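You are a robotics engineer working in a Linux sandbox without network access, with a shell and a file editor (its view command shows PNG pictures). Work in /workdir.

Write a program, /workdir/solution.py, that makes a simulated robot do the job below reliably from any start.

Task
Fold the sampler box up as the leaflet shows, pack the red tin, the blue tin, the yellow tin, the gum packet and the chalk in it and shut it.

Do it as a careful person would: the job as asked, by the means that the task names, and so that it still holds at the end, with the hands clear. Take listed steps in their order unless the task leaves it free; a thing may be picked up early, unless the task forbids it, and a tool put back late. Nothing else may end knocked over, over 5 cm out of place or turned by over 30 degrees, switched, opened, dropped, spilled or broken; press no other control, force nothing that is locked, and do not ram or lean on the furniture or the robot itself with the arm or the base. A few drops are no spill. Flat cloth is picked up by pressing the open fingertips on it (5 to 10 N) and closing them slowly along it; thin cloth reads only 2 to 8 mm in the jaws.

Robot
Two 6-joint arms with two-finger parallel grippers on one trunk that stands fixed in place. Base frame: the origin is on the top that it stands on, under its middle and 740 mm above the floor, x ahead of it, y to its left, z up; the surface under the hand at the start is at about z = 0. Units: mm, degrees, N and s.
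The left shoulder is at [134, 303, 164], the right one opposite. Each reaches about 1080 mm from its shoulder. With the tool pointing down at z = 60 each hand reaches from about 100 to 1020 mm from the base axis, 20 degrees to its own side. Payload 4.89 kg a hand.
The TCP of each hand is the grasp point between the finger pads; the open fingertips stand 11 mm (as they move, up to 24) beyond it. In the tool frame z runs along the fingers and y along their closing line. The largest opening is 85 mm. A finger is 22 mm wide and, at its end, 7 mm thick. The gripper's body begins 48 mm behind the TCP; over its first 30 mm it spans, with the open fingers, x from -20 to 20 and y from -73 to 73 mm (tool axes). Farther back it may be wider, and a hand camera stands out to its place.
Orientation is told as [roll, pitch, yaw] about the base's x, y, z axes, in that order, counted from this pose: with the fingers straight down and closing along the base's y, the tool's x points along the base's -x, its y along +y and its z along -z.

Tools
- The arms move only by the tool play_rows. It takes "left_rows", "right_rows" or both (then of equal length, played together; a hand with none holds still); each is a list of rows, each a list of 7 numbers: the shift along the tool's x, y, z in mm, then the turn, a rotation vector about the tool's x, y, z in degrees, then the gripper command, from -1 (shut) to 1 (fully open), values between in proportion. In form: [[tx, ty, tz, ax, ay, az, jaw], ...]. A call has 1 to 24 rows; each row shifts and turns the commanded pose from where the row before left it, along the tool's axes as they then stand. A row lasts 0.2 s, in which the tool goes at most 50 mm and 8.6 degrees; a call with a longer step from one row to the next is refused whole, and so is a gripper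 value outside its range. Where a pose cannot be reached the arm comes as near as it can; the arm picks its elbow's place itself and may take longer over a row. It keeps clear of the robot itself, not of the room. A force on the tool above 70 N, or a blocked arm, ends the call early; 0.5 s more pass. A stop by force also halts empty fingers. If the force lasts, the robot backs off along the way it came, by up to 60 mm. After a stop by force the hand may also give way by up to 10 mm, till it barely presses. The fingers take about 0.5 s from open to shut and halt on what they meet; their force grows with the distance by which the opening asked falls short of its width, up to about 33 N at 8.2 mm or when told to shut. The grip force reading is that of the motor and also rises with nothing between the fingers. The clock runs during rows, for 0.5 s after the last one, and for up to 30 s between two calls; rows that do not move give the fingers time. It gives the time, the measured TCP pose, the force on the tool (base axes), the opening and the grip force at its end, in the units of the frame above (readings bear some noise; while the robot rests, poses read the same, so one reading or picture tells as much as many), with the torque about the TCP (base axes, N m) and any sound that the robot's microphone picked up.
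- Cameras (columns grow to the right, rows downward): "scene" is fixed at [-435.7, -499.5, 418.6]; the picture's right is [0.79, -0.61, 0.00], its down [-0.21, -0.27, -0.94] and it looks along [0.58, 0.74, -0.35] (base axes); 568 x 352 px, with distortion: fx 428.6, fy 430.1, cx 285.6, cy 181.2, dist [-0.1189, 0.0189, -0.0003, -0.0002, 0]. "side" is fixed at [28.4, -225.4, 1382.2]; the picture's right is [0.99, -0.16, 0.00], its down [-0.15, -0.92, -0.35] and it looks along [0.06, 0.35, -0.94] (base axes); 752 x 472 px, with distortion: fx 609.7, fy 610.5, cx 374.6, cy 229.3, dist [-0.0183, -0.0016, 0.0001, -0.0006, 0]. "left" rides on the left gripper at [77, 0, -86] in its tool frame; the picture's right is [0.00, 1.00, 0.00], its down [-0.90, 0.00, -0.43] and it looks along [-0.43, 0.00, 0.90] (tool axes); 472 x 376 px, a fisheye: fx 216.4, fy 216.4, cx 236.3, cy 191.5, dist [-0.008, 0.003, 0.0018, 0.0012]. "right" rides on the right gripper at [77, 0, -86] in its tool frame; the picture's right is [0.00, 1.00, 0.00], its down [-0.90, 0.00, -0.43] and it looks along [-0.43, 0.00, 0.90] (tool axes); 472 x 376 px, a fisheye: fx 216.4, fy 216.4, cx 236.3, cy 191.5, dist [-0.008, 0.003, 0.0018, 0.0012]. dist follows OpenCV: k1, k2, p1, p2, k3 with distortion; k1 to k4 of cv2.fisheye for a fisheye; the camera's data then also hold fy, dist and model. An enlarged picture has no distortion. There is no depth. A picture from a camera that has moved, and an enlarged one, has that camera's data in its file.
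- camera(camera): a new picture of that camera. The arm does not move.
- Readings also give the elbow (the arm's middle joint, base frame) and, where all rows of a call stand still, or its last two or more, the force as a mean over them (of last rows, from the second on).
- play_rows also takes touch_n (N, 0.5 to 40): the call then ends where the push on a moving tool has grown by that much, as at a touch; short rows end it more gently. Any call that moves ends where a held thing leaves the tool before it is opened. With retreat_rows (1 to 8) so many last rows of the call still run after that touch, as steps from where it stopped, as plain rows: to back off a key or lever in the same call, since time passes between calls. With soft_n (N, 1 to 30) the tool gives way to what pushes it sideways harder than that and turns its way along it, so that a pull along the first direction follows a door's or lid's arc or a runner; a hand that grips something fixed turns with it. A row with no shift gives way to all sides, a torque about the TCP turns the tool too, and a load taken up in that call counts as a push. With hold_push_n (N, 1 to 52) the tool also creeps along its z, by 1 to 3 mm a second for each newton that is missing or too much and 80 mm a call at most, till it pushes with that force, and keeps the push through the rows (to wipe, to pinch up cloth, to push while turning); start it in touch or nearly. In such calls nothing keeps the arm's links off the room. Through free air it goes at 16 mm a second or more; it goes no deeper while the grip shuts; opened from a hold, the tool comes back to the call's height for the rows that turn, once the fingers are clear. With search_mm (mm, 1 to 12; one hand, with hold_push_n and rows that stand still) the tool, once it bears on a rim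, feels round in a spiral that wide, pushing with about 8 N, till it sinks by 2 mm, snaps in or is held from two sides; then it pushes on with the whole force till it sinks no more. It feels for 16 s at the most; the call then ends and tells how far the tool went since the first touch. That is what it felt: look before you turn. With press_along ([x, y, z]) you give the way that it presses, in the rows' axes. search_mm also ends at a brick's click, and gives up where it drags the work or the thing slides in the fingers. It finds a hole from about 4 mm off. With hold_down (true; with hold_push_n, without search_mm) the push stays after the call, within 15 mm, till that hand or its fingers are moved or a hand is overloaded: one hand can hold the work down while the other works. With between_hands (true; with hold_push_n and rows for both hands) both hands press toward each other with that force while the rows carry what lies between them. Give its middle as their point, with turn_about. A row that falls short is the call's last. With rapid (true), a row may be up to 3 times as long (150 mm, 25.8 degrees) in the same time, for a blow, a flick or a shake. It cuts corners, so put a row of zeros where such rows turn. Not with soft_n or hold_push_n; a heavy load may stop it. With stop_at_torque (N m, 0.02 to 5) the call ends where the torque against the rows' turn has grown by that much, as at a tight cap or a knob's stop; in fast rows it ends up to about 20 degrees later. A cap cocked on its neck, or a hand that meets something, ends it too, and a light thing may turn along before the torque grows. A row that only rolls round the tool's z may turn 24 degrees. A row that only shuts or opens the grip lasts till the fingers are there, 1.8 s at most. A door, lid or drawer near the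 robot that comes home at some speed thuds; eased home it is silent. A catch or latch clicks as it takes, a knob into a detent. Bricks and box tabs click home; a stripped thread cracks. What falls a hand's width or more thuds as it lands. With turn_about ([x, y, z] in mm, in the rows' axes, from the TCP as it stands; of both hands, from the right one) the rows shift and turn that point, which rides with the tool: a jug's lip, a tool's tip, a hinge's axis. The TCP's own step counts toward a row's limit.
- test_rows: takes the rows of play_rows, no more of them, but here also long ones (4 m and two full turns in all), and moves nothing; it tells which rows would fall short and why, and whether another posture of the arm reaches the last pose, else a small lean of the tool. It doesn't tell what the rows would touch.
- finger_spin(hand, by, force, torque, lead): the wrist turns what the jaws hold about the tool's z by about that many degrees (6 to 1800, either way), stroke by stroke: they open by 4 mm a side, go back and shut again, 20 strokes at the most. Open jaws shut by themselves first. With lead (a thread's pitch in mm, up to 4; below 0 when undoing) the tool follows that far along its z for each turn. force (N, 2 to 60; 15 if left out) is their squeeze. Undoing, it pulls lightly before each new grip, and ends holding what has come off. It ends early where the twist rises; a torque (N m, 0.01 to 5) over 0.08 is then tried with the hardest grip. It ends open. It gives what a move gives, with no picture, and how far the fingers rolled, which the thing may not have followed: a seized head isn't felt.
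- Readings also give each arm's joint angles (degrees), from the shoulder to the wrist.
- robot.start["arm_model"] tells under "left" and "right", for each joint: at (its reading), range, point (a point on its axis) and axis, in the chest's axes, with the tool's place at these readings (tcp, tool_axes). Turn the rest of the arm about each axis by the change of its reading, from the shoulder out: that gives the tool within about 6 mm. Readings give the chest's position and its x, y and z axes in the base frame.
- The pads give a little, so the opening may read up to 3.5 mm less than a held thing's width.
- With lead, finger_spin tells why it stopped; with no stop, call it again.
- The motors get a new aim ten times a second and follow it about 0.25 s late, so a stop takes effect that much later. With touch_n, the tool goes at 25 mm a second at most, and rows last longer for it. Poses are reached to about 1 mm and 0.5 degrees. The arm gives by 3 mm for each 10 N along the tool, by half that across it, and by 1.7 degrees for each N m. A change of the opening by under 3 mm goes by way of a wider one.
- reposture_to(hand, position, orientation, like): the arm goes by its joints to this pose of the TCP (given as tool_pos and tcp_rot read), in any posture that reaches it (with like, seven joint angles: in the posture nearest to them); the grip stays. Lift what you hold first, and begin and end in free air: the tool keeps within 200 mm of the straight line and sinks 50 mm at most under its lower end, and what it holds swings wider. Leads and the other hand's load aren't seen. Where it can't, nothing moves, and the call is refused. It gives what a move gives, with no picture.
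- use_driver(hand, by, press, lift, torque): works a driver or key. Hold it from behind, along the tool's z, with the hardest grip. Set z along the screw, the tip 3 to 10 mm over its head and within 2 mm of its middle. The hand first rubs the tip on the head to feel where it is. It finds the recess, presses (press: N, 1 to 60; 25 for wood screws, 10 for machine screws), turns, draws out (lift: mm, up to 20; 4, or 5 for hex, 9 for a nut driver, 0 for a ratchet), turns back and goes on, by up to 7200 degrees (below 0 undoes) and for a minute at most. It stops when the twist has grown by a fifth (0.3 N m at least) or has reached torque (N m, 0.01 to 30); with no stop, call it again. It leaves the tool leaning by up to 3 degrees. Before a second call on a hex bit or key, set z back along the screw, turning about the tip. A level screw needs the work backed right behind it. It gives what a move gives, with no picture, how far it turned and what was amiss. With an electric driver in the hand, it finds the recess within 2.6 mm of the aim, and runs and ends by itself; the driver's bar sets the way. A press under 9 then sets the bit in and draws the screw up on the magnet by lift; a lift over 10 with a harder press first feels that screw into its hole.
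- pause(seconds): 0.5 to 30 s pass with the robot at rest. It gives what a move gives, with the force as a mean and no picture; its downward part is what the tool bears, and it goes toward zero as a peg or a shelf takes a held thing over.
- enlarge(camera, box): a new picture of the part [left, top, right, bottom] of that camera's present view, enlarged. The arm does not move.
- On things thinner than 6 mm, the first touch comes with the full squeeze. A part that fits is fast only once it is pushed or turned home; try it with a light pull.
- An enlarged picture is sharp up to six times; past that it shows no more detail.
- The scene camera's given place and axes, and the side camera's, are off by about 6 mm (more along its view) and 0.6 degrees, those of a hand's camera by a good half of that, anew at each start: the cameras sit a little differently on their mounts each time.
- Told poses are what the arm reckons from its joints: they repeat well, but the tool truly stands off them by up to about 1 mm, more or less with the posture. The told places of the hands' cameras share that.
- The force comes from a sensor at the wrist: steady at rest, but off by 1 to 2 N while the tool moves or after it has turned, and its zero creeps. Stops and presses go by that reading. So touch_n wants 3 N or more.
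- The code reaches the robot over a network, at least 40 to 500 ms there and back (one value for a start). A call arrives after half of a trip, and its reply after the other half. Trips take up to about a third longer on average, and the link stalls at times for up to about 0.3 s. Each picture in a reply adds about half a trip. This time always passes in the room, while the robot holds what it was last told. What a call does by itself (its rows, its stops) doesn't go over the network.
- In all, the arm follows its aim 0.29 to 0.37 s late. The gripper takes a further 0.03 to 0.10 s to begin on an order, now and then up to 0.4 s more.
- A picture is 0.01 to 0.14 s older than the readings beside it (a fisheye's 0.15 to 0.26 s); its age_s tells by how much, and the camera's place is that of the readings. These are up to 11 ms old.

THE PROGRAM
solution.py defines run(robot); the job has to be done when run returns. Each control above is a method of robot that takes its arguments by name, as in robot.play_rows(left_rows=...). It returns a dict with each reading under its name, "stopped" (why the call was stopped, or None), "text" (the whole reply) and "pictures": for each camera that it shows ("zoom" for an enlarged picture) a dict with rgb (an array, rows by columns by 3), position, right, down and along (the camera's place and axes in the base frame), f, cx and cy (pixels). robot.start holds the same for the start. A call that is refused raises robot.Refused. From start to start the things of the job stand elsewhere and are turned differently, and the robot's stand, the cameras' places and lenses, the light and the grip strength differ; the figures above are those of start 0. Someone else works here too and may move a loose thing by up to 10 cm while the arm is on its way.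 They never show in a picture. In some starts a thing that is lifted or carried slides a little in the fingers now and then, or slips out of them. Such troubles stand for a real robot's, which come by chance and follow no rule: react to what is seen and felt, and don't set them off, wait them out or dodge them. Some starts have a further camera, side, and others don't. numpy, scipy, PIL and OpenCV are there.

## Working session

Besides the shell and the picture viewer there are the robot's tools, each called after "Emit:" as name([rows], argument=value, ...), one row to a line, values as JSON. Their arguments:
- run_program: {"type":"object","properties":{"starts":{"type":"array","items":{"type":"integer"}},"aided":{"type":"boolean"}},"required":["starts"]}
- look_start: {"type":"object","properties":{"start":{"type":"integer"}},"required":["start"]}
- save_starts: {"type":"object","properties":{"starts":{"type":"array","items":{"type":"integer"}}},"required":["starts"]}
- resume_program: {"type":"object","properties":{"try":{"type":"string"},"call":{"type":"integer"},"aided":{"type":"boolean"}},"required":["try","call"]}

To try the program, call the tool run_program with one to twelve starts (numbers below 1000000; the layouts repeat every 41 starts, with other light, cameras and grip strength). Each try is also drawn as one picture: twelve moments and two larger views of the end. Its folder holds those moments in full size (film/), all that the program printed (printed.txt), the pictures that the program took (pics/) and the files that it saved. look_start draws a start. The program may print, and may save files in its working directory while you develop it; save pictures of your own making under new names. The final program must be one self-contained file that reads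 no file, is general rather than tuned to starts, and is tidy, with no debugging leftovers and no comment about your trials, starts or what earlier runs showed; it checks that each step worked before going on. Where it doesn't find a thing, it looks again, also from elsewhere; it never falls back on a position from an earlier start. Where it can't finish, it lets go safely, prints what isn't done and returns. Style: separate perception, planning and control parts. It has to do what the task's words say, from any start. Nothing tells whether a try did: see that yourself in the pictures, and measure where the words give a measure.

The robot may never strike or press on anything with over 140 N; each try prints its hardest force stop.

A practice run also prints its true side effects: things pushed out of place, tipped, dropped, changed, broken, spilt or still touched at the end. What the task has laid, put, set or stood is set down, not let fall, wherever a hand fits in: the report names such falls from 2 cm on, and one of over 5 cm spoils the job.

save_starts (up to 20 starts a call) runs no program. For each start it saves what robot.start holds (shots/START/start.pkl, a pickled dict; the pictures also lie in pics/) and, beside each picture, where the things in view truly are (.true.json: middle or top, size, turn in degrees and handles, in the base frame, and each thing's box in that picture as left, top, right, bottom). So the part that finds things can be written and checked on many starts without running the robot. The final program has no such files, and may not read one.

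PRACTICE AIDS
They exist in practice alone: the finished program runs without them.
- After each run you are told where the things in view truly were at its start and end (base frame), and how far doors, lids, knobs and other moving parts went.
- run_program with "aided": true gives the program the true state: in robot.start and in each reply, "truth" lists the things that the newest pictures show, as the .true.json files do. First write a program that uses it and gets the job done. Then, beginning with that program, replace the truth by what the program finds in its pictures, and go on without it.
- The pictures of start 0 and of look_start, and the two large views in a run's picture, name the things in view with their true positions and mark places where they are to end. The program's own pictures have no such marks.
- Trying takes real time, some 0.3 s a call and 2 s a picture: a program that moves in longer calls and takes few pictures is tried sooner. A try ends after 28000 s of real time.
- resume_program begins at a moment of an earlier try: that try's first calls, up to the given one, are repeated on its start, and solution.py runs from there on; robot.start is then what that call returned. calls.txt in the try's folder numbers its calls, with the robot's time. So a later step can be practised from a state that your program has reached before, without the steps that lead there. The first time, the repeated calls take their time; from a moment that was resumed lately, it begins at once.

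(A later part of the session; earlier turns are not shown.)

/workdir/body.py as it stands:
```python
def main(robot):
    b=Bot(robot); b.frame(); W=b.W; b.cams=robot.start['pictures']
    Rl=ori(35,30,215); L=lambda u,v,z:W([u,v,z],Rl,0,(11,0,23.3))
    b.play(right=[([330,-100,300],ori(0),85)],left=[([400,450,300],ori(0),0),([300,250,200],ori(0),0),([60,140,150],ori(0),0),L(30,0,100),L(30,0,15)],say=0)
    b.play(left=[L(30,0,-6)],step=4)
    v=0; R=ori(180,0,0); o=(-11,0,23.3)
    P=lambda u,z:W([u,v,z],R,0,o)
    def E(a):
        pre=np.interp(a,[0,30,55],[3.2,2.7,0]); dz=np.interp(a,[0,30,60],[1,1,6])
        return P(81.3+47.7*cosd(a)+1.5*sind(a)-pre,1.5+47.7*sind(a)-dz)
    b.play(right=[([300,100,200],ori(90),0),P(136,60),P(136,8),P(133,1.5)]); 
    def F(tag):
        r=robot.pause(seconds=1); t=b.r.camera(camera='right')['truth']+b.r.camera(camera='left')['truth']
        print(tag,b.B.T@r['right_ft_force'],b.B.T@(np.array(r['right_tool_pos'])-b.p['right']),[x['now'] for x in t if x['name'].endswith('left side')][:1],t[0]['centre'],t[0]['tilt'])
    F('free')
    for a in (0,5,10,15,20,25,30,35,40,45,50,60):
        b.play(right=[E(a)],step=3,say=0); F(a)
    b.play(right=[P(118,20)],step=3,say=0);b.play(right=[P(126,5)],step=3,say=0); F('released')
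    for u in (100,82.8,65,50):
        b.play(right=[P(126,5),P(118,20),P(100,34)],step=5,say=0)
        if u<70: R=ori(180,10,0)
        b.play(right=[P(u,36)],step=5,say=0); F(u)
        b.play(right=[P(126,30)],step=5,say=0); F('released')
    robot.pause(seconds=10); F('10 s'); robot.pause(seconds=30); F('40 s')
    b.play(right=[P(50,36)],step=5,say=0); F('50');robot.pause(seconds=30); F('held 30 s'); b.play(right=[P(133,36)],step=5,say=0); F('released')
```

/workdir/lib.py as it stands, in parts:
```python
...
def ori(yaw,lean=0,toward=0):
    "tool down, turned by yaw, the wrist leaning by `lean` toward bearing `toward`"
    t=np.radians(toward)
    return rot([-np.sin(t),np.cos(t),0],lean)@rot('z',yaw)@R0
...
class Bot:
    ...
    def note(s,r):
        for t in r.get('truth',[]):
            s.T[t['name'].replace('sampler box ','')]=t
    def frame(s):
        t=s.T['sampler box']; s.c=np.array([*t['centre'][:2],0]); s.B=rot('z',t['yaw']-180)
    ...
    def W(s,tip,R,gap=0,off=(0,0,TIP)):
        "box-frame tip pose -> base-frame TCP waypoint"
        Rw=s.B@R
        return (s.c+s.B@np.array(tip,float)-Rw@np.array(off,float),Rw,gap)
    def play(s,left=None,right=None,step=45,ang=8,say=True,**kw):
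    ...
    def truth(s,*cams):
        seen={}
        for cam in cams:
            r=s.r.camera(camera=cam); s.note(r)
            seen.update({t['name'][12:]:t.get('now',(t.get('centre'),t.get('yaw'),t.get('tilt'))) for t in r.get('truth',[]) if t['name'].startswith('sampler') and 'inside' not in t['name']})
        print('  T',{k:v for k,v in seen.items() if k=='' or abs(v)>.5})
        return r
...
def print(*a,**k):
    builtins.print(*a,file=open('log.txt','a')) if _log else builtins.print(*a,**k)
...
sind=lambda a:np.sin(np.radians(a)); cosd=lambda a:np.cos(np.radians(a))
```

```bash
cd /workdir; d=$(ls -d runs/* | tail -1); sed 's/ q \[.*//' $d/log.txt
```

```text
8 l tip [37.8  6.3  8.3] err [-0.   0.7  8.7] F [-3.2  6.7 34.5] gap 0.0
15 r tip [144.   -0.1   1.4] err [ 0.1 -0.1 -0.1] F [-0.9 -4.1  1.2] gap 0.0
free [-1.1 -4.   1.3] [ 0.1 -0.1  0. ] [0.1] [72.0, 183.0, 2.0] 0
0 [ 8.3 -4.6  2.8] [3.1 0.  1.3] [0.1] [72.0, 183.0, 2.0] 0
5 [ 5.4 -4.8  0.3] [ 2.7 -0.2  0.4] [4.1] [71.0, 183.0, 1.0] 0
10 [ 6.1 -6.7 -0.3] [ 2.2 -0.2  0.1] [8.7] [71.0, 183.0, 1.0] 0
15 [ 5.4 -5.4 -1.1] [2.2 0.2 0.1] [12.2] [71.0, 183.0, 1.0] 0
20 [-1.3 -4.4  0.7] [ 0.4 -0.3  0.7] [0.1] [71.0, 183.0, 2.0] 0
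25 [-1.9 -3.9  0.4] [ 0.1 -0.1  0.1] [0.1] [71.0, 183.0, 2.0] 0
30 [-0.9 -4.2  1.1] [-0.3 -0.1  0.5] [0.1] [71.0, 183.0, 2.0] 0
35 [-1.6 -4.1  1. ] [ 0.2 -0.5 -0.2] [0.1] [71.0, 183.0, 2.0] 0
40 [-1.4 -4.4  0.2] [-0.2 -0.4  0.2] [0.1] [71.0, 182.0, 2.0] 0
45 [-1.5 -4.1  1. ] [-0.2 -0.1  0.3] [0.1] [71.0, 182.0, 2.0] 0
50 [-1.4 -3.9  1.8] [-0.1  0.2  0.2] [0.1] [71.0, 182.0, 2.0] 0
60 [-1.5 -4.1  1.2] [ 0.2  0.5 -0.1] [0.1] [71.0, 182.0, 2.0] 0
released [-1.4 -4.   1.4] [0.4 0.1 0.2] [0.1] [71.0, 182.0, 2.0] 0
100 [-1.2 -3.5  0.8] [ 0.4 -0.4 -0.2] [0.1] [71.0, 182.0, 2.0] 0
released [-1.5 -3.7  0.9] [-0.1 -0.1 -0.1] [0.1] [71.0, 182.0, 2.0] 0
82.8 [-1.6 -4.9  1.2] [ 1.7  0.2 -0.8] [0.1] [72.0, 182.0, 2.0] 0
released [-2.1 -3.9  1.2] [ 1.7 -0.2 -0.9] [0.1] [72.0, 182.0, 2.0] 0
65 [-0.9 -3.9  1.4] [ 2.3  0.2 -0.9] [0.1] [72.0, 182.0, 2.0] 0
released [-2.1 -4.1  1. ] [ 2.1  0.1 -1.1] [0.1] [72.0, 182.0, 2.0] 0
50 [-1.1 -4.1  1. ] [ 2.8 -0.1 -0.9] [0.1] [72.0, 182.0, 2.0] 0
released [-1.5 -3.9  0.6] [1.3 0.1 0.4] [0.1] [72.0, 182.0, 2.0] 0
10 s [-1.4 -3.8  1. ] [1.3 0.1 0.4] [0.1] [72.0, 182.0, 2.0] 0
40 s [-1.  -4.   0.5] [1.3 0.1 0.4] [0.1] [72.0, 182.0, 2.0] 0
50 [-1.2 -4.5  1. ] [ 2.  -0.3 -1.6] [0.1] [72.0, 182.0, 2.0] 0
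held 30 s [-1.1 -4.2  1.4] [ 2.  -0.3 -1.6] [0.1] [72.0, 181.0, 2.0] 0
released [-0.9 -4.1  1.1] [ 2.1  0.3 -1.7] [0.1] [72.0, 181.0, 2.0] 0
```

```bash
cd /workdir; python3 - <<'E'
s=open('body.py').read()
s=s.replace("""pre=np.interp(a,[0,30,55],[3.2,2.7,0]); dz=np.interp(a,[0,30,60],[1,1,6])
        return P(81.3+47.7*cosd(a)+1.5*sind(a)-pre,1.5+47.7*sind(a)-dz)""","""r=47.7-np.interp(a,[0,20,55],[4,7,8]); w=np.interp(a,[0,60],[2.5,1])
        return P(81.3+r*cosd(a)+w*sind(a),1.5+r*sind(a)-w*cosd(a))""").replace("F('free')","F('free');b.play(right=[P(131,-.5)])")
s=s.replace("for a in (0,5,10,15,20,25,30,35,40,45,50,60):","for a in (0,10,15,20,25,30,35,40,45,50,60,70,80):")
s=s.replace("    b.play(right=[P(118,20)],step=3,say=0);b.play(right=[P(126,5)],step=3,say=0); F('released')","    b.play(right=[P(135,40)],step=3,say=0);b.play(right=[P(133,5)],step=3,say=0); F('released')")
open('body.py','w').write(s)
E
cat lib.py kin.py body.py > solution.py; python3 dry.py 0
```

```text
(no output)
```

Emit:
run_program(starts=[0], aided=true)

```text
start 0: the program ran to its end; ended at 218 s after 121 calls; force stops 0; side effects: sampler is still touched; picture: runs/014_start0/film.png
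truly, at the start (base frame, mm): sampler box middle [72.0, 183.0, 2.0], turned 174.0 degrees; tin middle [316.0, 402.0, 18.0], turned -114.0 degrees; sampler box inside top [71.0, 182.0, 3.0], turned 174.0 degrees; tin middle [306.0, 333.0, 18.0], turned -99.0 degrees; tin middle [295.0, 264.0, 18.0], turned -84.0 degrees; gum packet middle [284.0, 188.0, 18.0], turned -99.0 degrees; chalk middle [271.0, 105.0, 18.0], turned -99.0 degrees; leaflet middle [520.0, 219.0, 133.0], turned -99.0 degrees; order board middle [294.0, 254.0, 7.0], turned -99.0 degrees; sampler box left back ear middle [165.0, 67.0, 2.0], turned to 0.0 degrees (shut 90.0, open 0.0); sampler box left side middle [177.0, 172.0, 2.0], turned to 0.0 degrees (shut 90.0, open 0.0); sampler box left lid wing middle [144.0, -35.0, 2.0], turned to 0.0 degrees (shut 90.0, open 0.0); tube socket middle [359.0, -230.0, 21.0], turned -90.0 degrees; yoke middle [284.0, -222.0, 16.0], turned -90.0 degrees; empty paint tube middle [189.0, -198.0, 45.0], turned -90.0 degrees; sampler box left front ear middle [188.0, 279.0, 2.0], turned to -0.0 degrees (shut 90.0, open 0.0)
truly, at the end (base frame, mm): sampler box middle [71.0, 181.0, 1.0], turned 174.0 degrees; tin middle [316.0, 402.0, 18.0], turned -114.0 degrees; sampler box inside top [71.0, 179.0, 3.0], turned 174.0 degrees; tin middle [306.0, 333.0, 18.0], turned -99.0 degrees; tin middle [295.0, 264.0, 18.0], turned -84.0 degrees; gum packet middle [284.0, 188.0, 18.0], turned -99.0 degrees; chalk middle [271.0, 105.0, 18.0], turned -99.0 degrees; sampler box left side middle [156.0, 172.0, 25.0], turned to 78.5 degrees (shut 90.0, open 0.0); sampler box back wall middle [59.0, 76.0, 2.0], turned to 0.1 degrees (shut 90.0, open 0.0); sampler box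 front wall middle [82.0, 286.0, 2.0], turned to 0.1 degrees (shut 90.0, open 0.0); sampler box left back ear middle [145.0, 67.0, 25.0], turned to -0.0 degrees (shut 90.0, open 0.0); sampler box left front ear middle [168.0, 278.0, 25.0], turned to 0.0 degrees (shut 90.0, open 0.0); order board middle [294.0, 254.0, 7.0], turned -99.0 degrees; sampler box right side middle [-34.0, 193.0, 2.0], turned to 0.1 degrees (shut 90.0, open 0.0); sampler box wall top middle [85.0, 313.0, 2.0], turned to -0.0 degrees (shut 90.0, open 0.0); sampler box inner wall middle [88.0, 340.0, 2.0], turned to -0.0 degrees (shut 90.0, open 0.0)
truly, parts that move: sampler box left back ear turns from 90 (shut) to 0 (open) degrees: 0 at the start, 0 to 0.1 on the way, -0 at the end; sampler box left side turns from 90 (shut) to 0 (open) degrees: 0 at the start, 0 to 132.1 on the way, 78.5 at the end; sampler box left lid wing turns from 90 (shut) to 0 (open) degrees: 0 at the start, 0 to 0 on the way, 0 at the end; sampler box left front ear turns from 90 (shut) to 0 (open) degrees: -0 at the start, -0 to -0 on the way, 0 at the end; sampler box back wall turns from 90 (shut) to 0 (open) degrees: -0 at the start, -0 to 0.2 on the way, 0.1 at the end; sampler box front wall turns from 90 (shut) to 0 (open) degrees: -0 at the start, -0 to 0.1 on the way, 0.1 at the end; sampler box right side turns from 90 (shut) to 0 (open) degrees: 0 at the start, 0 to 0.1 on the way, 0.1 at the end; sampler box wall top turns from 90 (shut) to 0 (open) degrees: -0 at the start, -0 to -0 on the way, -0 at the end
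```

```bash
cd /workdir; d=$(ls -d runs/* | tail -1); sed 's/ q \[.*//' $d/log.txt
```

```text
8 l tip [37.8  6.3  8.3] err [-0.   0.7  8.7] F [-3.2  6.7 34.5] gap 0.0
15 r tip [144.   -0.1   1.4] err [ 0.1 -0.1 -0.1] F [-0.9 -4.1  1.2] gap 0.0
free [-1.1 -4.   1.3] [ 0.1 -0.1  0. ] [0.1] [72.0, 183.0, 2.0] 0
18 r tip [142.1   0.2   0.4] err [0.2 0.2 0.9] F [-0.1 -4.3  3.4] gap 0.0
0 [ 9.2 -4.8  4. ] [ 3.9 -0.1  1.3] [0.0] [72.0, 183.0, 2.0] 0
10 [11.5 -3.1  0.6] [ 4.2 -0.3 -0.2] [7.2] [71.0, 183.0, 1.0] 0
15 [14.2 -4.6  0.3] [ 4.7 -0.5 -0.1] [11.6] [71.0, 183.0, 1.0] 0
20 [14.9 -6.8  0.7] [ 5.1 -0.7 -0.2] [15.6] [70.0, 182.0, 1.0] 0
25 [14.5 -5.9  1.9] [ 5.3 -0.7  1.1] [21.4] [70.0, 182.0, 1.0] 0
30 [13.8 -6.1  2.8] [ 5.2 -0.6  0.7] [25.2] [70.0, 182.0, 1.0] 0
35 [14.2 -7.3  4.6] [ 5.3 -0.7  1.1] [30.0] [70.0, 182.0, 1.0] 0
40 [12.8 -7.6  5.7] [ 5.3 -0.5  1.9] [35.0] [69.0, 182.0, 1.0] 0
45 [12.7 -7.9  7.5] [ 5.1 -0.5  3. ] [40.5] [69.0, 182.0, 1.0] 0
50 [12.6 -8.6  9.6] [ 4.9 -0.5  3.7] [45.5] [69.0, 182.0, 1.0] 0
60 [11.6 -9.4 12.3] [ 4.6 -0.3  4.7] [55.3] [69.0, 182.0, 1.0] 0
70 [ 9.8 -8.2 14.9] [ 3.8 -0.2  5.8] [64.9] [69.0, 182.0, 1.0] 0
80 [ 6.3 -9.5 17.5] [ 2.6 -0.3  6.8] [75.4] [69.0, 182.0, 1.0] 0
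released [-1.8 -3.6  1.9] [ 0.7 -0.3  0.4] [40.4] [69.0, 182.0, 1.0] 0
100 [ 0.7 -4.1  0.7] [0.5 0.4 0. ] [65.6] [70.0, 182.0, 1.0] 0
released [-2.4 -4.1  1. ] [ 0.1 -0.3  0.5] [40.4] [70.0, 182.0, 1.0] 0
82.8 [ 2.2 -3.4  2. ] [1.9 0.1 0.3] [85.5] [70.0, 182.0, 1.0] 0
released [-1.8 -3.6  1.7] [ 1.5 -0.7 -0.5] [46.7] [70.0, 182.0, 1.0] 0
65 [ 3.1 -4.1  0.2] [ 3.2 -0.4 -1.1] [111.4] [70.0, 182.0, 1.0] 0
released [-1.5 -4.3  1.1] [1.2 0.1 0.4] [60.9] [70.0, 182.0, 1.0] 0
50 [ 2.1 -3.3  2. ] [ 2.4 -0.1 -0.1] [130.9] [70.0, 181.0, 1.0] 0
released [-1.7 -4.3  1.3] [ 1.4 -0.2  0.7] [73.1] [70.0, 181.0, 1.0] 0
10 s [-1.5 -4.2  1. ] [ 1.4 -0.2  0.7] [73.1] [70.0, 181.0, 1.0] 0
40 s [-1.2 -4.2  1.3] [ 1.4 -0.2  0.7] [73.0] [71.0, 181.0, 1.0] 0
50 [ 1.9 -4.4  1.9] [ 2.4 -0.4 -0.6] [132.1] [71.0, 181.0, 1.0] 0
held 30 s [ 1.4 -4.4  2. ] [ 2.3 -0.3 -0.5] [132.1] [71.0, 181.0, 1.0] 0
released [-1.4 -3.8  1.3] [ 1.7 -0.4 -1.1] [78.5] [71.0, 181.0, 1.0] 0
```

```bash
cd /workdir; cat > body.py <<'E'
def main(robot):
    b=Bot(robot); b.truth('left'); b.frame(); W=b.W
    Rl=ori(35,30,215); L=lambda u,v,z:W([u,v,z],Rl,0,(11,0,23.3))
    b.p['left'][2]-=8.7
    b.play(left=[L(30,0,15),L(-20,0,15),L(-20,0,-4)],step=10)
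    def F(tag):
        r=robot.pause(seconds=1); t=b.r.camera(camera='right')['truth']+b.r.camera(camera='left')['truth']
        print(tag,b.B.T@r['right_ft_force'],b.B.T@(np.array(r['right_tool_pos'])-b.p['right']),[(x['name'][12:],x['now']) for x in t if abs(x.get('now',0))>1][:3],t[0]['centre'],t[0]['tilt'])
    R=ori(180,10,0); o=(-11,0,23.3)
    P=lambda u,z:W([u,0,z],R,0,o)
    Q=lambda a,r=36:P(81.3+r*cosd(a)+1.5*sind(a),1.5+r*sind(a)-1.5*cosd(a))
    for amax,hold in ((145,0),(160,0),(175,0),(175,5),(175,30),(175,30)):
        b.play(right=[Q(a) for a in range(70,amax+1,15)],say=0); F(amax)
        if hold: robot.pause(seconds=hold)
        b.play(right=[Q(a) for a in range(amax,60,-15)],say=0); F('released')
    robot.pause(seconds=30);robot.pause(seconds=30);F('60 s')
E
cat lib.py kin.py body.py > solution.py
```

```text
(no output)
```

Emit:
resume_program(try="014_start0", call=121, aided=true)

```text
start 0: the program ran to its end; ended at 407 s after 58 calls; force stops 0; side effects: sampler is still touched; picture: runs/015_start0/film.png
truly, at the start (base frame, mm): sampler box middle [72.0, 183.0, 2.0], turned 174.0 degrees; tin middle [316.0, 402.0, 18.0], turned -114.0 degrees; sampler box inside top [71.0, 182.0, 3.0], turned 174.0 degrees; tin middle [306.0, 333.0, 18.0], turned -99.0 degrees; tin middle [295.0, 264.0, 18.0], turned -84.0 degrees; gum packet middle [284.0, 188.0, 18.0], turned -99.0 degrees; chalk middle [271.0, 105.0, 18.0], turned -99.0 degrees; leaflet middle [520.0, 219.0, 133.0], turned -99.0 degrees; order board middle [294.0, 254.0, 7.0], turned -99.0 degrees; sampler box left back ear middle [165.0, 67.0, 2.0], turned to 0.0 degrees (shut 90.0, open 0.0); sampler box left side middle [177.0, 172.0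, 2.0], turned to 0.0 degrees (shut 90.0, open 0.0); sampler box left lid wing middle [144.0, -35.0, 2.0], turned to 0.0 degrees (shut 90.0, open 0.0); tube socket middle [359.0, -230.0, 21.0], turned -90.0 degrees; yoke middle [284.0, -222.0, 16.0], turned -90.0 degrees; empty paint tube middle [189.0, -198.0, 45.0], turned -90.0 degrees; sampler box left front ear middle [188.0, 279.0, 2.0], turned to -0.0 degrees (shut 90.0, open 0.0)
truly, at the end (base frame, mm): sampler box middle [70.0, 181.0, 2.0], turned 174.0 degrees; tin middle [316.0, 402.0, 18.0], turned -114.0 degrees; sampler box inside top [70.0, 179.0, 3.0], turned 174.0 degrees; tin middle [306.0, 333.0, 18.0], turned -99.0 degrees; tin middle [295.0, 264.0, 18.0], turned -84.0 degrees; gum packet middle [284.0, 188.0, 18.0], turned -99.0 degrees; chalk middle [271.0, 105.0, 18.0], turned -99.0 degrees; sampler box left side middle [148.0, 173.0, 26.0], turned to 96.3 degrees (shut 90.0, open 0.0); sampler box right side middle [-35.0, 192.0, 2.0], turned to 0.2 degrees (shut 90.0, open 0.0); sampler box left back ear middle [157.0, 74.0, 27.0], turned to -45.2 degrees (shut 90.0, open 0.0); sampler box left front ear middle [179.0, 269.0, 28.0], turned to -45.2 degrees (shut 90.0, open 0.0); sampler box back wall middle [59.0, 76.0, 2.0], turned to 0.1 degrees (shut 90.0, open 0.0); sampler box front wall middle [81.0, 286.0, 2.0], turned to 0.0 degrees (shut 90.0, open 0.0); sampler box right back ear middle [-46.0, 87.0, 2.0], turned to 0.2 degrees (shut 90.0, open 0.0); sampler box wall top middle [84.0, 313.0, 2.0], turned to -0.0 degrees (shut 90.0, open 0.0); sampler box right front ear middle [-24.0, 299.0, 2.0], turned to -0.0 degrees (shut 90.0, open 0.0)
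truly, parts that move: sampler box left back ear turns from 90 (shut) to 0 (open) degrees: 0 at the start, -78.9 to 0.1 on the way, -45.2 at the end; sampler box left side turns from 90 (shut) to 0 (open) degrees: 0 at the start, 0 to 161 on the way, 96.3 at the end; sampler box left lid wing turns from 90 (shut) to 0 (open) degrees: 0 at the start, 0 to 0 on the way, 0 at the end; sampler box left front ear turns from 90 (shut) to 0 (open) degrees: -0 at the start, -78.9 to -0 on the way, -45.2 at the end; sampler box back wall turns from 90 (shut) to 0 (open) degrees: -0 at the start, -0 to 0.2 on the way, 0.1 at the end; sampler box front wall turns from 90 (shut) to 0 (open) degrees: -0 at the start, -0 to 0.1 on the way, 0 at the end; sampler box right side turns from 90 (shut) to 0 (open) degrees: 0 at the start, 0 to 0.2 on the way, 0.2 at the end; sampler box wall top turns from 90 (shut) to 0 (open) degrees: -0 at the start, -0 to -0 on the way, -0 at the end
```

```bash
cd /workdir; d=$(ls -d runs/* | tail -1); sed 's/ q \[.*//' $d/log.txt
```

```text
  T {'': ([71.0, 181.0, 1.0], 174.0, 0), 'left side': 78.5}
221 l tip [-12.5   7.4   8.2] err [-0.3  1.8  6.6] F [-1.2  4.9 26.5] gap 0.0
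145 [ 5.  -4.6  7.4] [1.7 0.3 1.7] [('left side', 140.6), ('left back ear', -12.7), ('left front ear', -12.7)] [70.0, 182.0, 1.0] 0
released [-1.6 -3.9  1. ] [ 0.1  0.4 -0.3] [('left side', 82.1), ('left side', 82.1)] [70.0, 182.0, 2.0] 0
160 [ 7.  -6.9 11.8] [2.6 0.  4.1] [('left side', 152.2), ('left back ear', -48.4), ('left front ear', -48.5)] [70.0, 182.0, 1.0] 0
released [-1.4 -4.3  1.5] [ 0.2  0.5 -0.3] [('left side', 87.9), ('left back ear', -23.8), ('left front ear', -23.8)] [70.0, 182.0, 2.0] 0
175 [ 6.9 -9.8 22.1] [2.6 0.5 7.7] [('left side', 160.9), ('left back ear', -78.2), ('left front ear', -78.3)] [70.0, 182.0, 1.0] 0
released [-1.6 -4.5  1.7] [-0.   0.1 -0.1] [('left side', 93.6), ('left back ear', -41.1), ('left front ear', -41.1)] [70.0, 181.0, 2.0] 0
175 [ 5.3 -8.7 22.4] [2.8 0.3 7.9] [('left side', 160.9), ('left back ear', -78.5), ('left front ear', -78.6)] [70.0, 181.0, 1.0] 0
released [-1.1 -3.4  0.9] [ 0.  -0.  -0.3] [('left side', 96.2), ('left back ear', -45.0), ('left front ear', -44.9)] [70.0, 181.0, 2.0] 0
175 [ 6.1 -9.2 23.3] [ 2.5 -0.1  7.7] [('left side', 161.0), ('left back ear', -78.9), ('left front ear', -78.8)] [70.0, 181.0, 1.0] 0
released [-1.5 -4.   0.8] [0.3 0.4 0. ] [('left side', 96.4), ('left back ear', -45.3), ('left front ear', -45.2)] [70.0, 181.0, 2.0] 0
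175 [ 4.2 -9.1 22.4] [2.7 0.6 7.7] [('left side', 160.9), ('left back ear', -78.8), ('left front ear', -78.8)] [70.0, 181.0, 1.0] 0
released [-1.3 -4.   1.5] [-0.6 -0.1  0.2] [('left side', 96.4), ('left back ear', -45.3), ('left front ear', -45.2)] [70.0, 182.0, 2.0] 0
60 s [-0.9 -3.7  0.7] [-0.6 -0.1  0.2] [('left side', 96.3), ('left back ear', -45.2), ('left front ear', -45.2)] [70.0, 181.0, 2.0] 0
```

```bash
cd /workdir
cat > body.py <<'E'
def main(robot):
    b=Bot(robot); b.frame(); W=b.W; b.cams=robot.start['pictures']
    b.play(right=[([250,100,300],ori(0),85)],left=[([300,780,330],ori(0),85),([100,850,330],ori(0),85)],say=0)
    R=ori(90); g=85; o=(0,0,10.6)
    b.play(right=[W([0,0,150],R,g,o),W([0,0,20],R,g,o)],say=0)
    def T(tag):
        t=robot.camera(camera='right')['truth'][0]; b.note({'truth':[t]}); print(tag,b.B.T@(t['centre']-b.c),t['yaw'],b.B.T@b.last['right_ft_force'],b.last['right_ft_torque'],b.last['right_finger_gap'])
    for z,step,ang,sg in ((0,5,2,1),(0,20,8,-1),(-4,5,2,1),(-4,20,8,-1),(-4,1,1,1),(-9,20,8,-1)):
        print('z',z,'step',step)
        b.play(right=[W([0,0,10],R,g,o),W([0,0,5],R,g,o),W([0,0,z],R,g,o),W([0,0,z],R,g,o)],say=0);T(0)
        for d in (10,60):
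            b.play(right=[W([0,d*sg,z],R,g,o)],step=step,say=0); T(d)
        b.play(right=[W([0,d*sg,z],ori(90-25*sg),g,o)],ang=ang,say=0); T('turn')
        b.play(right=[W([0,d*sg,15],ori(90-25*sg),g,o)],say=0); b.frame()
E
cat lib.py kin.py body.py > solution.py; python3 dry.py 0
```

```text
rightmast (4, 'cam', 'plate') {12: 4}
```

Emit:
run_program(starts=[0], aided=true)

```text
start 0: the program ran to its end; ended at 84 s after 59 calls; force stops 0; side effects: none; picture: runs/016_start0/film.png
truly, at the start (base frame, mm): sampler box middle [72.0, 183.0, 2.0], turned 174.0 degrees; tin middle [316.0, 402.0, 18.0], turned -114.0 degrees; sampler box inside top [71.0, 182.0, 3.0], turned 174.0 degrees; tin middle [306.0, 333.0, 18.0], turned -99.0 degrees; tin middle [295.0, 264.0, 18.0], turned -84.0 degrees; gum packet middle [284.0, 188.0, 18.0], turned -99.0 degrees; chalk middle [271.0, 105.0, 18.0], turned -99.0 degrees; leaflet middle [520.0, 219.0, 133.0], turned -99.0 degrees; order board middle [294.0, 254.0, 7.0], turned -99.0 degrees; sampler box left back ear middle [165.0, 67.0, 2.0], turned to 0.0 degrees (shut 90.0, open 0.0); sampler box left side middle [177.0, 172.0, 2.0], turned to 0.0 degrees (shut 90.0, open 0.0); sampler box left lid wing middle [144.0, -35.0, 2.0], turned to 0.0 degrees (shut 90.0, open 0.0); tube socket middle [359.0, -230.0, 21.0], turned -90.0 degrees; yoke middle [284.0, -222.0, 16.0], turned -90.0 degrees; empty paint tube middle [189.0, -198.0, 45.0], turned -90.0 degrees; sampler box left front ear middle [188.0, 279.0, 2.0], turned to -0.0 degrees (shut 90.0, open 0.0)
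truly, at the end (base frame, mm): sampler box middle [72.0, 192.0, 2.0], turned 174.0 degrees; tin middle [316.0, 402.0, 18.0], turned -114.0 degrees; sampler box inside top [72.0, 190.0, 3.0], turned 174.0 degrees; tin middle [306.0, 333.0, 18.0], turned -99.0 degrees; tin middle [295.0, 264.0, 18.0], turned -84.0 degrees; gum packet middle [284.0, 188.0, 18.0], turned -99.0 degrees; chalk middle [271.0, 105.0, 18.0], turned -99.0 degrees; sampler box back wall middle [60.0, 87.0, 2.0], turned to 0.0 degrees (shut 90.0, open 0.0); sampler box left side middle [177.0, 180.0, 2.0], turned to 0.4 degrees (shut 90.0, open 0.0); sampler box right side middle [-33.0, 204.0, 2.0], turned to 0.5 degrees (shut 90.0, open 0.0); sampler box front wall middle [84.0, 297.0, 2.0], turned to 0.4 degrees (shut 90.0, open 0.0); sampler box left back ear middle [165.0, 76.0, 2.0], turned to 0.5 degrees (shut 90.0, open 0.0); sampler box right back ear middle [-44.0, 99.0, 2.0], turned to 0.3 degrees (shut 90.0, open 0.0); sampler box wall top middle [87.0, 324.0, 2.0], turned to -0.0 degrees (shut 90.0, open 0.0); sampler box left front ear middle [189.0, 287.0, 2.0], turned to 0.3 degrees (shut 90.0, open 0.0); sampler box right front ear middle [-21.0, 310.0, 2.0], turned to 0.3 degrees (shut 90.0, open 0.0)
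truly, parts that move: sampler box left back ear turns from 90 (shut) to 0 (open) degrees: 0 at the start, 0 to 0.5 on the way, 0.5 at the end; sampler box left side turns from 90 (shut) to 0 (open) degrees: 0 at the start, 0 to 0.4 on the way, 0.4 at the end; sampler box left lid wing turns from 90 (shut) to 0 (open) degrees: 0 at the start, 0 to 0 on the way, 0 at the end; sampler box left front ear turns from 90 (shut) to 0 (open) degrees: -0 at the start, -0 to 0.3 on the way, 0.3 at the end; sampler box back wall turns from 90 (shut) to 0 (open) degrees: -0 at the start, -0 to 0.1 on the way, 0 at the end; sampler box right side turns from 90 (shut) to 0 (open) degrees: 0 at the start, 0 to 0.5 on the way, 0.5 at the end; sampler box front wall turns from 90 (shut) to 0 (open) degrees: -0 at the start, -0 to 0.4 on the way, 0.4 at the end; sampler box wall top turns from 90 (shut) to 0 (open) degrees: -0 at the start, -0 to -0 on the way, -0 at the end
```

```bash
cd /workdir; d=$(ls -d runs/* | tail -1); sed 's/ q \[.*//' $d/log.txt
```

```text
z 0 step 5
0 [0. 0. 2.] 174.0 [-1.5 -5.2  8.1] [0.37, -0.17, 0.01] 85.5
10 [0.3 7.1 2. ] 174.0 [-1.2 -6.3  9.4] [0.36, -0.18, 0.03] 85.5
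60 [ 0.7 41.3  2. ] 174.0 [-0.6 -5.8  8.2] [0.33, -0.19, -0.01] 86.7
turn [ 0.7 41.3  2. ] 174.0 [-1.  -1.7  7.7] [0.26, -0.09, 0.2] 86.4
   !! ['stopped in row 1 (right hand): the held thing left the tool; the commanded pose is now the measured one']
z 0 step 20
0 [0. 0. 2.] 174.0 [-1.8 -5.9  8.5] [0.33, -0.2, -0.02] 85.5
10 [-0.4 -6.1  2. ] 174.0 [-1.5  0.3  6.9] [0.27, -0.24, 0.03] 85.2
60 [ -0.  -38.2   2. ] 173.0 [-1.3  0.8  6.3] [0.25, -0.26, 0.01] 85.2
turn [  0.1 -39.2   2. ] 173.0 [-2.3 -1.8  8. ] [0.45, -0.06, -0.19] 85.5
z -4 step 5
0 [0. 0. 2.] 174.0 [-1.  -7.2 16.4] [0.3, -0.22, 0.07] 85.5
10 [0.  8.1 2. ] 173.0 [-0.7 -7.9 14.2] [0.37, -0.21, 0.02] 86.7
60 [-0.6 46.3  2. ] 174.0 [-0.2 -6.5  9.1] [0.35, -0.12, -0.02] 87.9
turn [-0.6 46.3  2. ] 173.0 [0.  1.3 7.9] [0.3, -0.07, 0.06] 87.9
   !! ['stopped in row 1 (right hand): the held thing left the tool; the commanded pose is now the measured one']
z -4 step 20
0 [0. 0. 2.] 173.0 [-1.5 -6.9 14.2] [0.37, -0.24, -0.03] 85.5
10 [-0.3 -6.1  2. ] 174.0 [-0.8  2.2 12. ] [0.35, -0.22, 0.0] 86.1
60 [ -0.6 -44.4   2. ] 173.0 [-1.4  1.4  9.9] [0.37, -0.22, 0.02] 87.6
turn [ -0.6 -44.4   2. ] 173.0 [-1.7 -1.4  9.2] [0.4, -0.25, -0.18] 87.9
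   !! ['stopped in row 1 (right hand): the held thing left the tool; the commanded pose is now the measured one']
z -4 step 1
0 [0. 0. 2.] 174.0 [-1.3 -6.9 15.9] [0.28, -0.2, 0.0] 85.5
10 [0.  8.1 2. ] 174.0 [-0.4 -9.6 15.3] [0.4, -0.15, 0.02] 86.7
60 [-0.  49.4  2. ] 174.0 [-0.5 -7.  10.7] [0.37, -0.22, -0.02] 87.9
turn [-0.  49.4  2. ] 174.0 [ 0.4 -1.5  9.3] [0.22, -0.17, 0.19] 87.9
   !! ['stopped in row 1 (right hand): the held thing left the tool; the commanded pose is now the measured one']
z -9 step 20
0 [0. 0. 2.] 174.0 [-0.4 -7.8 25.3] [0.18, -0.21, 0.01] 85.5
10 [-0.6 -4.1  2. ] 174.0 [-0.7  6.4 22.1] [0.32, -0.15, 0.0] 86.1
60 [ -1.4 -44.4   2. ] 174.0 [-0.9  5.  16.5] [0.27, -0.2, 0.04] 87.9
turn [ -1.4 -44.4   2. ] 174.0 [-0.6 -1.9 14.3] [0.38, -0.18, -0.27] 87.9
   !! ['stopped in row 1 (right hand): the held thing left the tool; the commanded pose is now the measured one']
```

```bash
cd /workdir && ls && cat lib.py && cat body.py
```

```text
blank.png
body.py
dry.py
kin.py
lib.py
m.png
m2.png
mont.py
parts.py
pics
runs
shots
solution.py
start0
summ.py
t.py
vis.py
import numpy as np, json, pickle, cv2
from scipy.spatial.transform import Rotation as Rot
from PIL import Image
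np.set_printoptions(suppress=True,precision=1,linewidth=200)
R0=np.diag([-1.,1.,-1.])
HANDS=('left','right')
def rpy2R(r): return Rot.from_euler('xyz',r,degrees=True).as_matrix()@R0
def R2rpy(R): return Rot.from_matrix(R@R0).as_euler('xyz',degrees=True)
def rot(ax,deg):
    ax={'x':[1,0,0],'y':[0,1,0],'z':[0,0,1]}[ax] if isinstance(ax,str) else ax
    ax=np.array(ax,float); return Rot.from_rotvec(ax/np.linalg.norm(ax)*np.radians(deg)).as_matrix()
def ori(yaw,lean=0,toward=0):
    "tool down, turned by yaw, the wrist leaning by `lean` toward bearing `toward`"
    t=np.radians(toward)
    return rot([-np.sin(t),np.cos(t),0],lean)@rot('z',yaw)@R0
TIP=23.3
class Bot:
    def __init__(s,robot):
        s.r=robot; s.last=robot.start
        s.gap={h:(85 if s.last[h+'_finger_gap']>84 else 0 if s.last[h+'_finger_force']>10 else s.last[h+'_finger_gap']) for h in HANDS}
        s.p={};s.R={}
        for h in HANDS: s.sync(h)
        s.c=np.zeros(3); s.B=np.eye(3); s.T={}
        s.note(s.last)
    def note(s,r):
        for t in r.get('truth',[]):
            s.T[t['name'].replace('sampler box ','')]=t
    def frame(s):
        t=s.T['sampler box']; s.c=np.array([*t['centre'][:2],0]); s.B=rot('z',t['yaw']-180)
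    def sync(s,h):
        s.p[h]=np.array(s.last[h+'_tool_pos'],float); s.R[h]=rpy2R(s.last[h+'_tcp_rot'])
    def W(s,tip,R,gap=0,off=(0,0,TIP)):
        "box-frame tip pose -> base-frame TCP waypoint"
        Rw=s.B@R
        return (s.c+s.B@np.array(tip,float)-Rw@np.array(off,float),Rw,gap)
    def play(s,left=None,right=None,step=45,ang=8,say=True,**kw):
        paths={h:w for h,w in(('left',left),('right',right)) if w}
        rows={h:[] for h in paths}; poses={h:[] for h in paths}
        cur={h:(s.p[h],s.R[h],s.gap[h]) for h in paths}
        for k in range(max(len(w) for w in paths.values())):
            tg={h:w[min(k,len(w)-1)] for h,w in paths.items()}
            rv={h:Rot.from_matrix(cur[h][1].T@tg[h][1]).as_rotvec() for h in paths}
            n=int(max(max(1,np.ceil(np.linalg.norm(np.array(tg[h][0])-cur[h][0])/step),np.ceil(np.degrees(np.linalg.norm(rv[h]))/ang)) for h in paths))
            for h in paths:
                p,Rc,g=cur[h]; d=(np.array(tg[h][0],float)-p)/n
                for i in range(n):
                    gi=tg[h][2]
                    rows[h].append([float(x) for x in(*(Rc.T@d),*np.degrees(rv[h]/n),np.clip(gi/42.5-1,-1,1))])
                    Rc=Rc@Rot.from_rotvec(rv[h]/n).as_matrix(); p=p+d
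                    poses[h].append((p,Rc,gi))
                cur[h]=poses[h][-1]
        N=len(rows[h])
        for i in range(0,N,24):
            s.last=s.r.play_rows(**{h+'_rows':rows[h][i:i+24] for h in paths},**kw)
            for h in paths: s.p[h],s.R[h],s.gap[h]=poses[h][min(N,i+24)-1]
            extra=[l for l in s.last['text'].split('\n') if not l.startswith(('left_','right_','chest','clock','left joints','right joints'))]
            if extra: print('   !!',extra)
            if s.last['stopped'] or 'hold_push_n' in kw:
                for h in paths: s.sync(h)
                if s.last['stopped']: break
        if say:
            for h in paths: s.say(h)
        return s.last
    def say(s,h):
        L=s.last; R=rpy2R(L[h+'_tcp_rot']); p=np.array(L[h+'_tool_pos'])
        print(f"{L['clock']:.0f}",h[0],'tip',s.B.T@(p+R[:,2]*TIP-s.c),'err',s.B.T@(p-s.p[h]),'F',s.B.T@L[h+'_ft_force'],'gap',L[h+'_finger_gap'],'q',np.delete(L[h+'_joint angles'],2).round().astype(int))
    def test(s,h,*ws):
        p,R=s.p[h],s.R[h]; rows=[]
        for w in ws:
            rows.append([float(x) for x in(*(R.T@(w[0]-p)),*np.degrees(Rot.from_matrix(R.T@w[1]).as_rotvec()),w[2]/42.5-1)]); p,R=w[:2]
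        return s.r.test_rows(**{h+'_rows':rows})['text']
    def truth(s,*cams):
        seen={}
        for cam in cams:
            r=s.r.camera(camera=cam); s.note(r)
            seen.update({t['name'][12:]:t.get('now',(t.get('centre'),t.get('yaw'),t.get('tilt'))) for t in r.get('truth',[]) if t['name'].startswith('sampler') and 'inside' not in t['name']})
        print('  T',{k:v for k,v in seen.items() if k=='' or abs(v)>.5})
        return r
    def zoom(s,cam,pt,half=150):
        c=s.cams[cam]; d=s.c+s.B@np.array(pt,float)-c['position']; z=d@c['along']
        u=c['cx']+c['f']*(d@c['right'])/z; v=c['cy']+c['f']*(d@c['down'])/z; k=c['f']*half/z
        r=s.r.enlarge(camera=cam,box=[int(max(0,u-k)),int(max(0,v-k*.63)),int(u+k),int(v+k*.63)]); s.note(r)
        print('  Z',{t['name'][12:]:t.get('now',(t.get('centre'),t.get('yaw'),t.get('tilt'))) for t in r.get('truth',[]) if t['name'].startswith('sampler') and 'inside' not in t['name'] and abs(t.get('now',1))>.5})
        return r
import builtins
_log=[]
def print(*a,**k):
    builtins.print(*a,file=open('log.txt','a')) if _log else builtins.print(*a,**k)
def run(robot):
    _log.append(1)
    main(robot)
def tipz(g): return 10.1+np.sqrt(57.5**2-(g/2-5.7)**2)-44
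sind=lambda a:np.sin(np.radians(a)); cosd=lambda a:np.cos(np.radians(a))
def main(robot):
    b=Bot(robot); b.frame(); W=b.W; b.cams=robot.start['pictures']
    b.play(right=[([250,100,300],ori(0),85)],left=[([300,780,330],ori(0),85),([100,850,330],ori(0),85)],say=0)
    R=ori(90); g=85; o=(0,0,10.6)
    b.play(right=[W([0,0,150],R,g,o),W([0,0,20],R,g,o)],say=0)
    def T(tag):
        t=robot.camera(camera='right')['truth'][0]; b.note({'truth':[t]}); print(tag,b.B.T@(t['centre']-b.c),t['yaw'],b.B.T@b.last['right_ft_force'],b.last['right_ft_torque'],b.last['right_finger_gap'])
    for z,step,ang,sg in ((0,5,2,1),(0,20,8,-1),(-4,5,2,1),(-4,20,8,-1),(-4,1,1,1),(-9,20,8,-1)):
        print('z',z,'step',step)
        b.play(right=[W([0,0,10],R,g,o),W([0,0,5],R,g,o),W([0,0,z],R,g,o),W([0,0,z],R,g,o)],say=0);T(0)
        for d in (10,60):
            b.play(right=[W([0,d*sg,z],R,g,o)],step=step,say=0); T(d)
        b.play(right=[W([0,d*sg,z],ori(90-25*sg),g,o)],ang=ang,say=0); T('turn')
        b.play(right=[W([0,d*sg,15],ori(90-25*sg),g,o)],say=0); b.frame()
```

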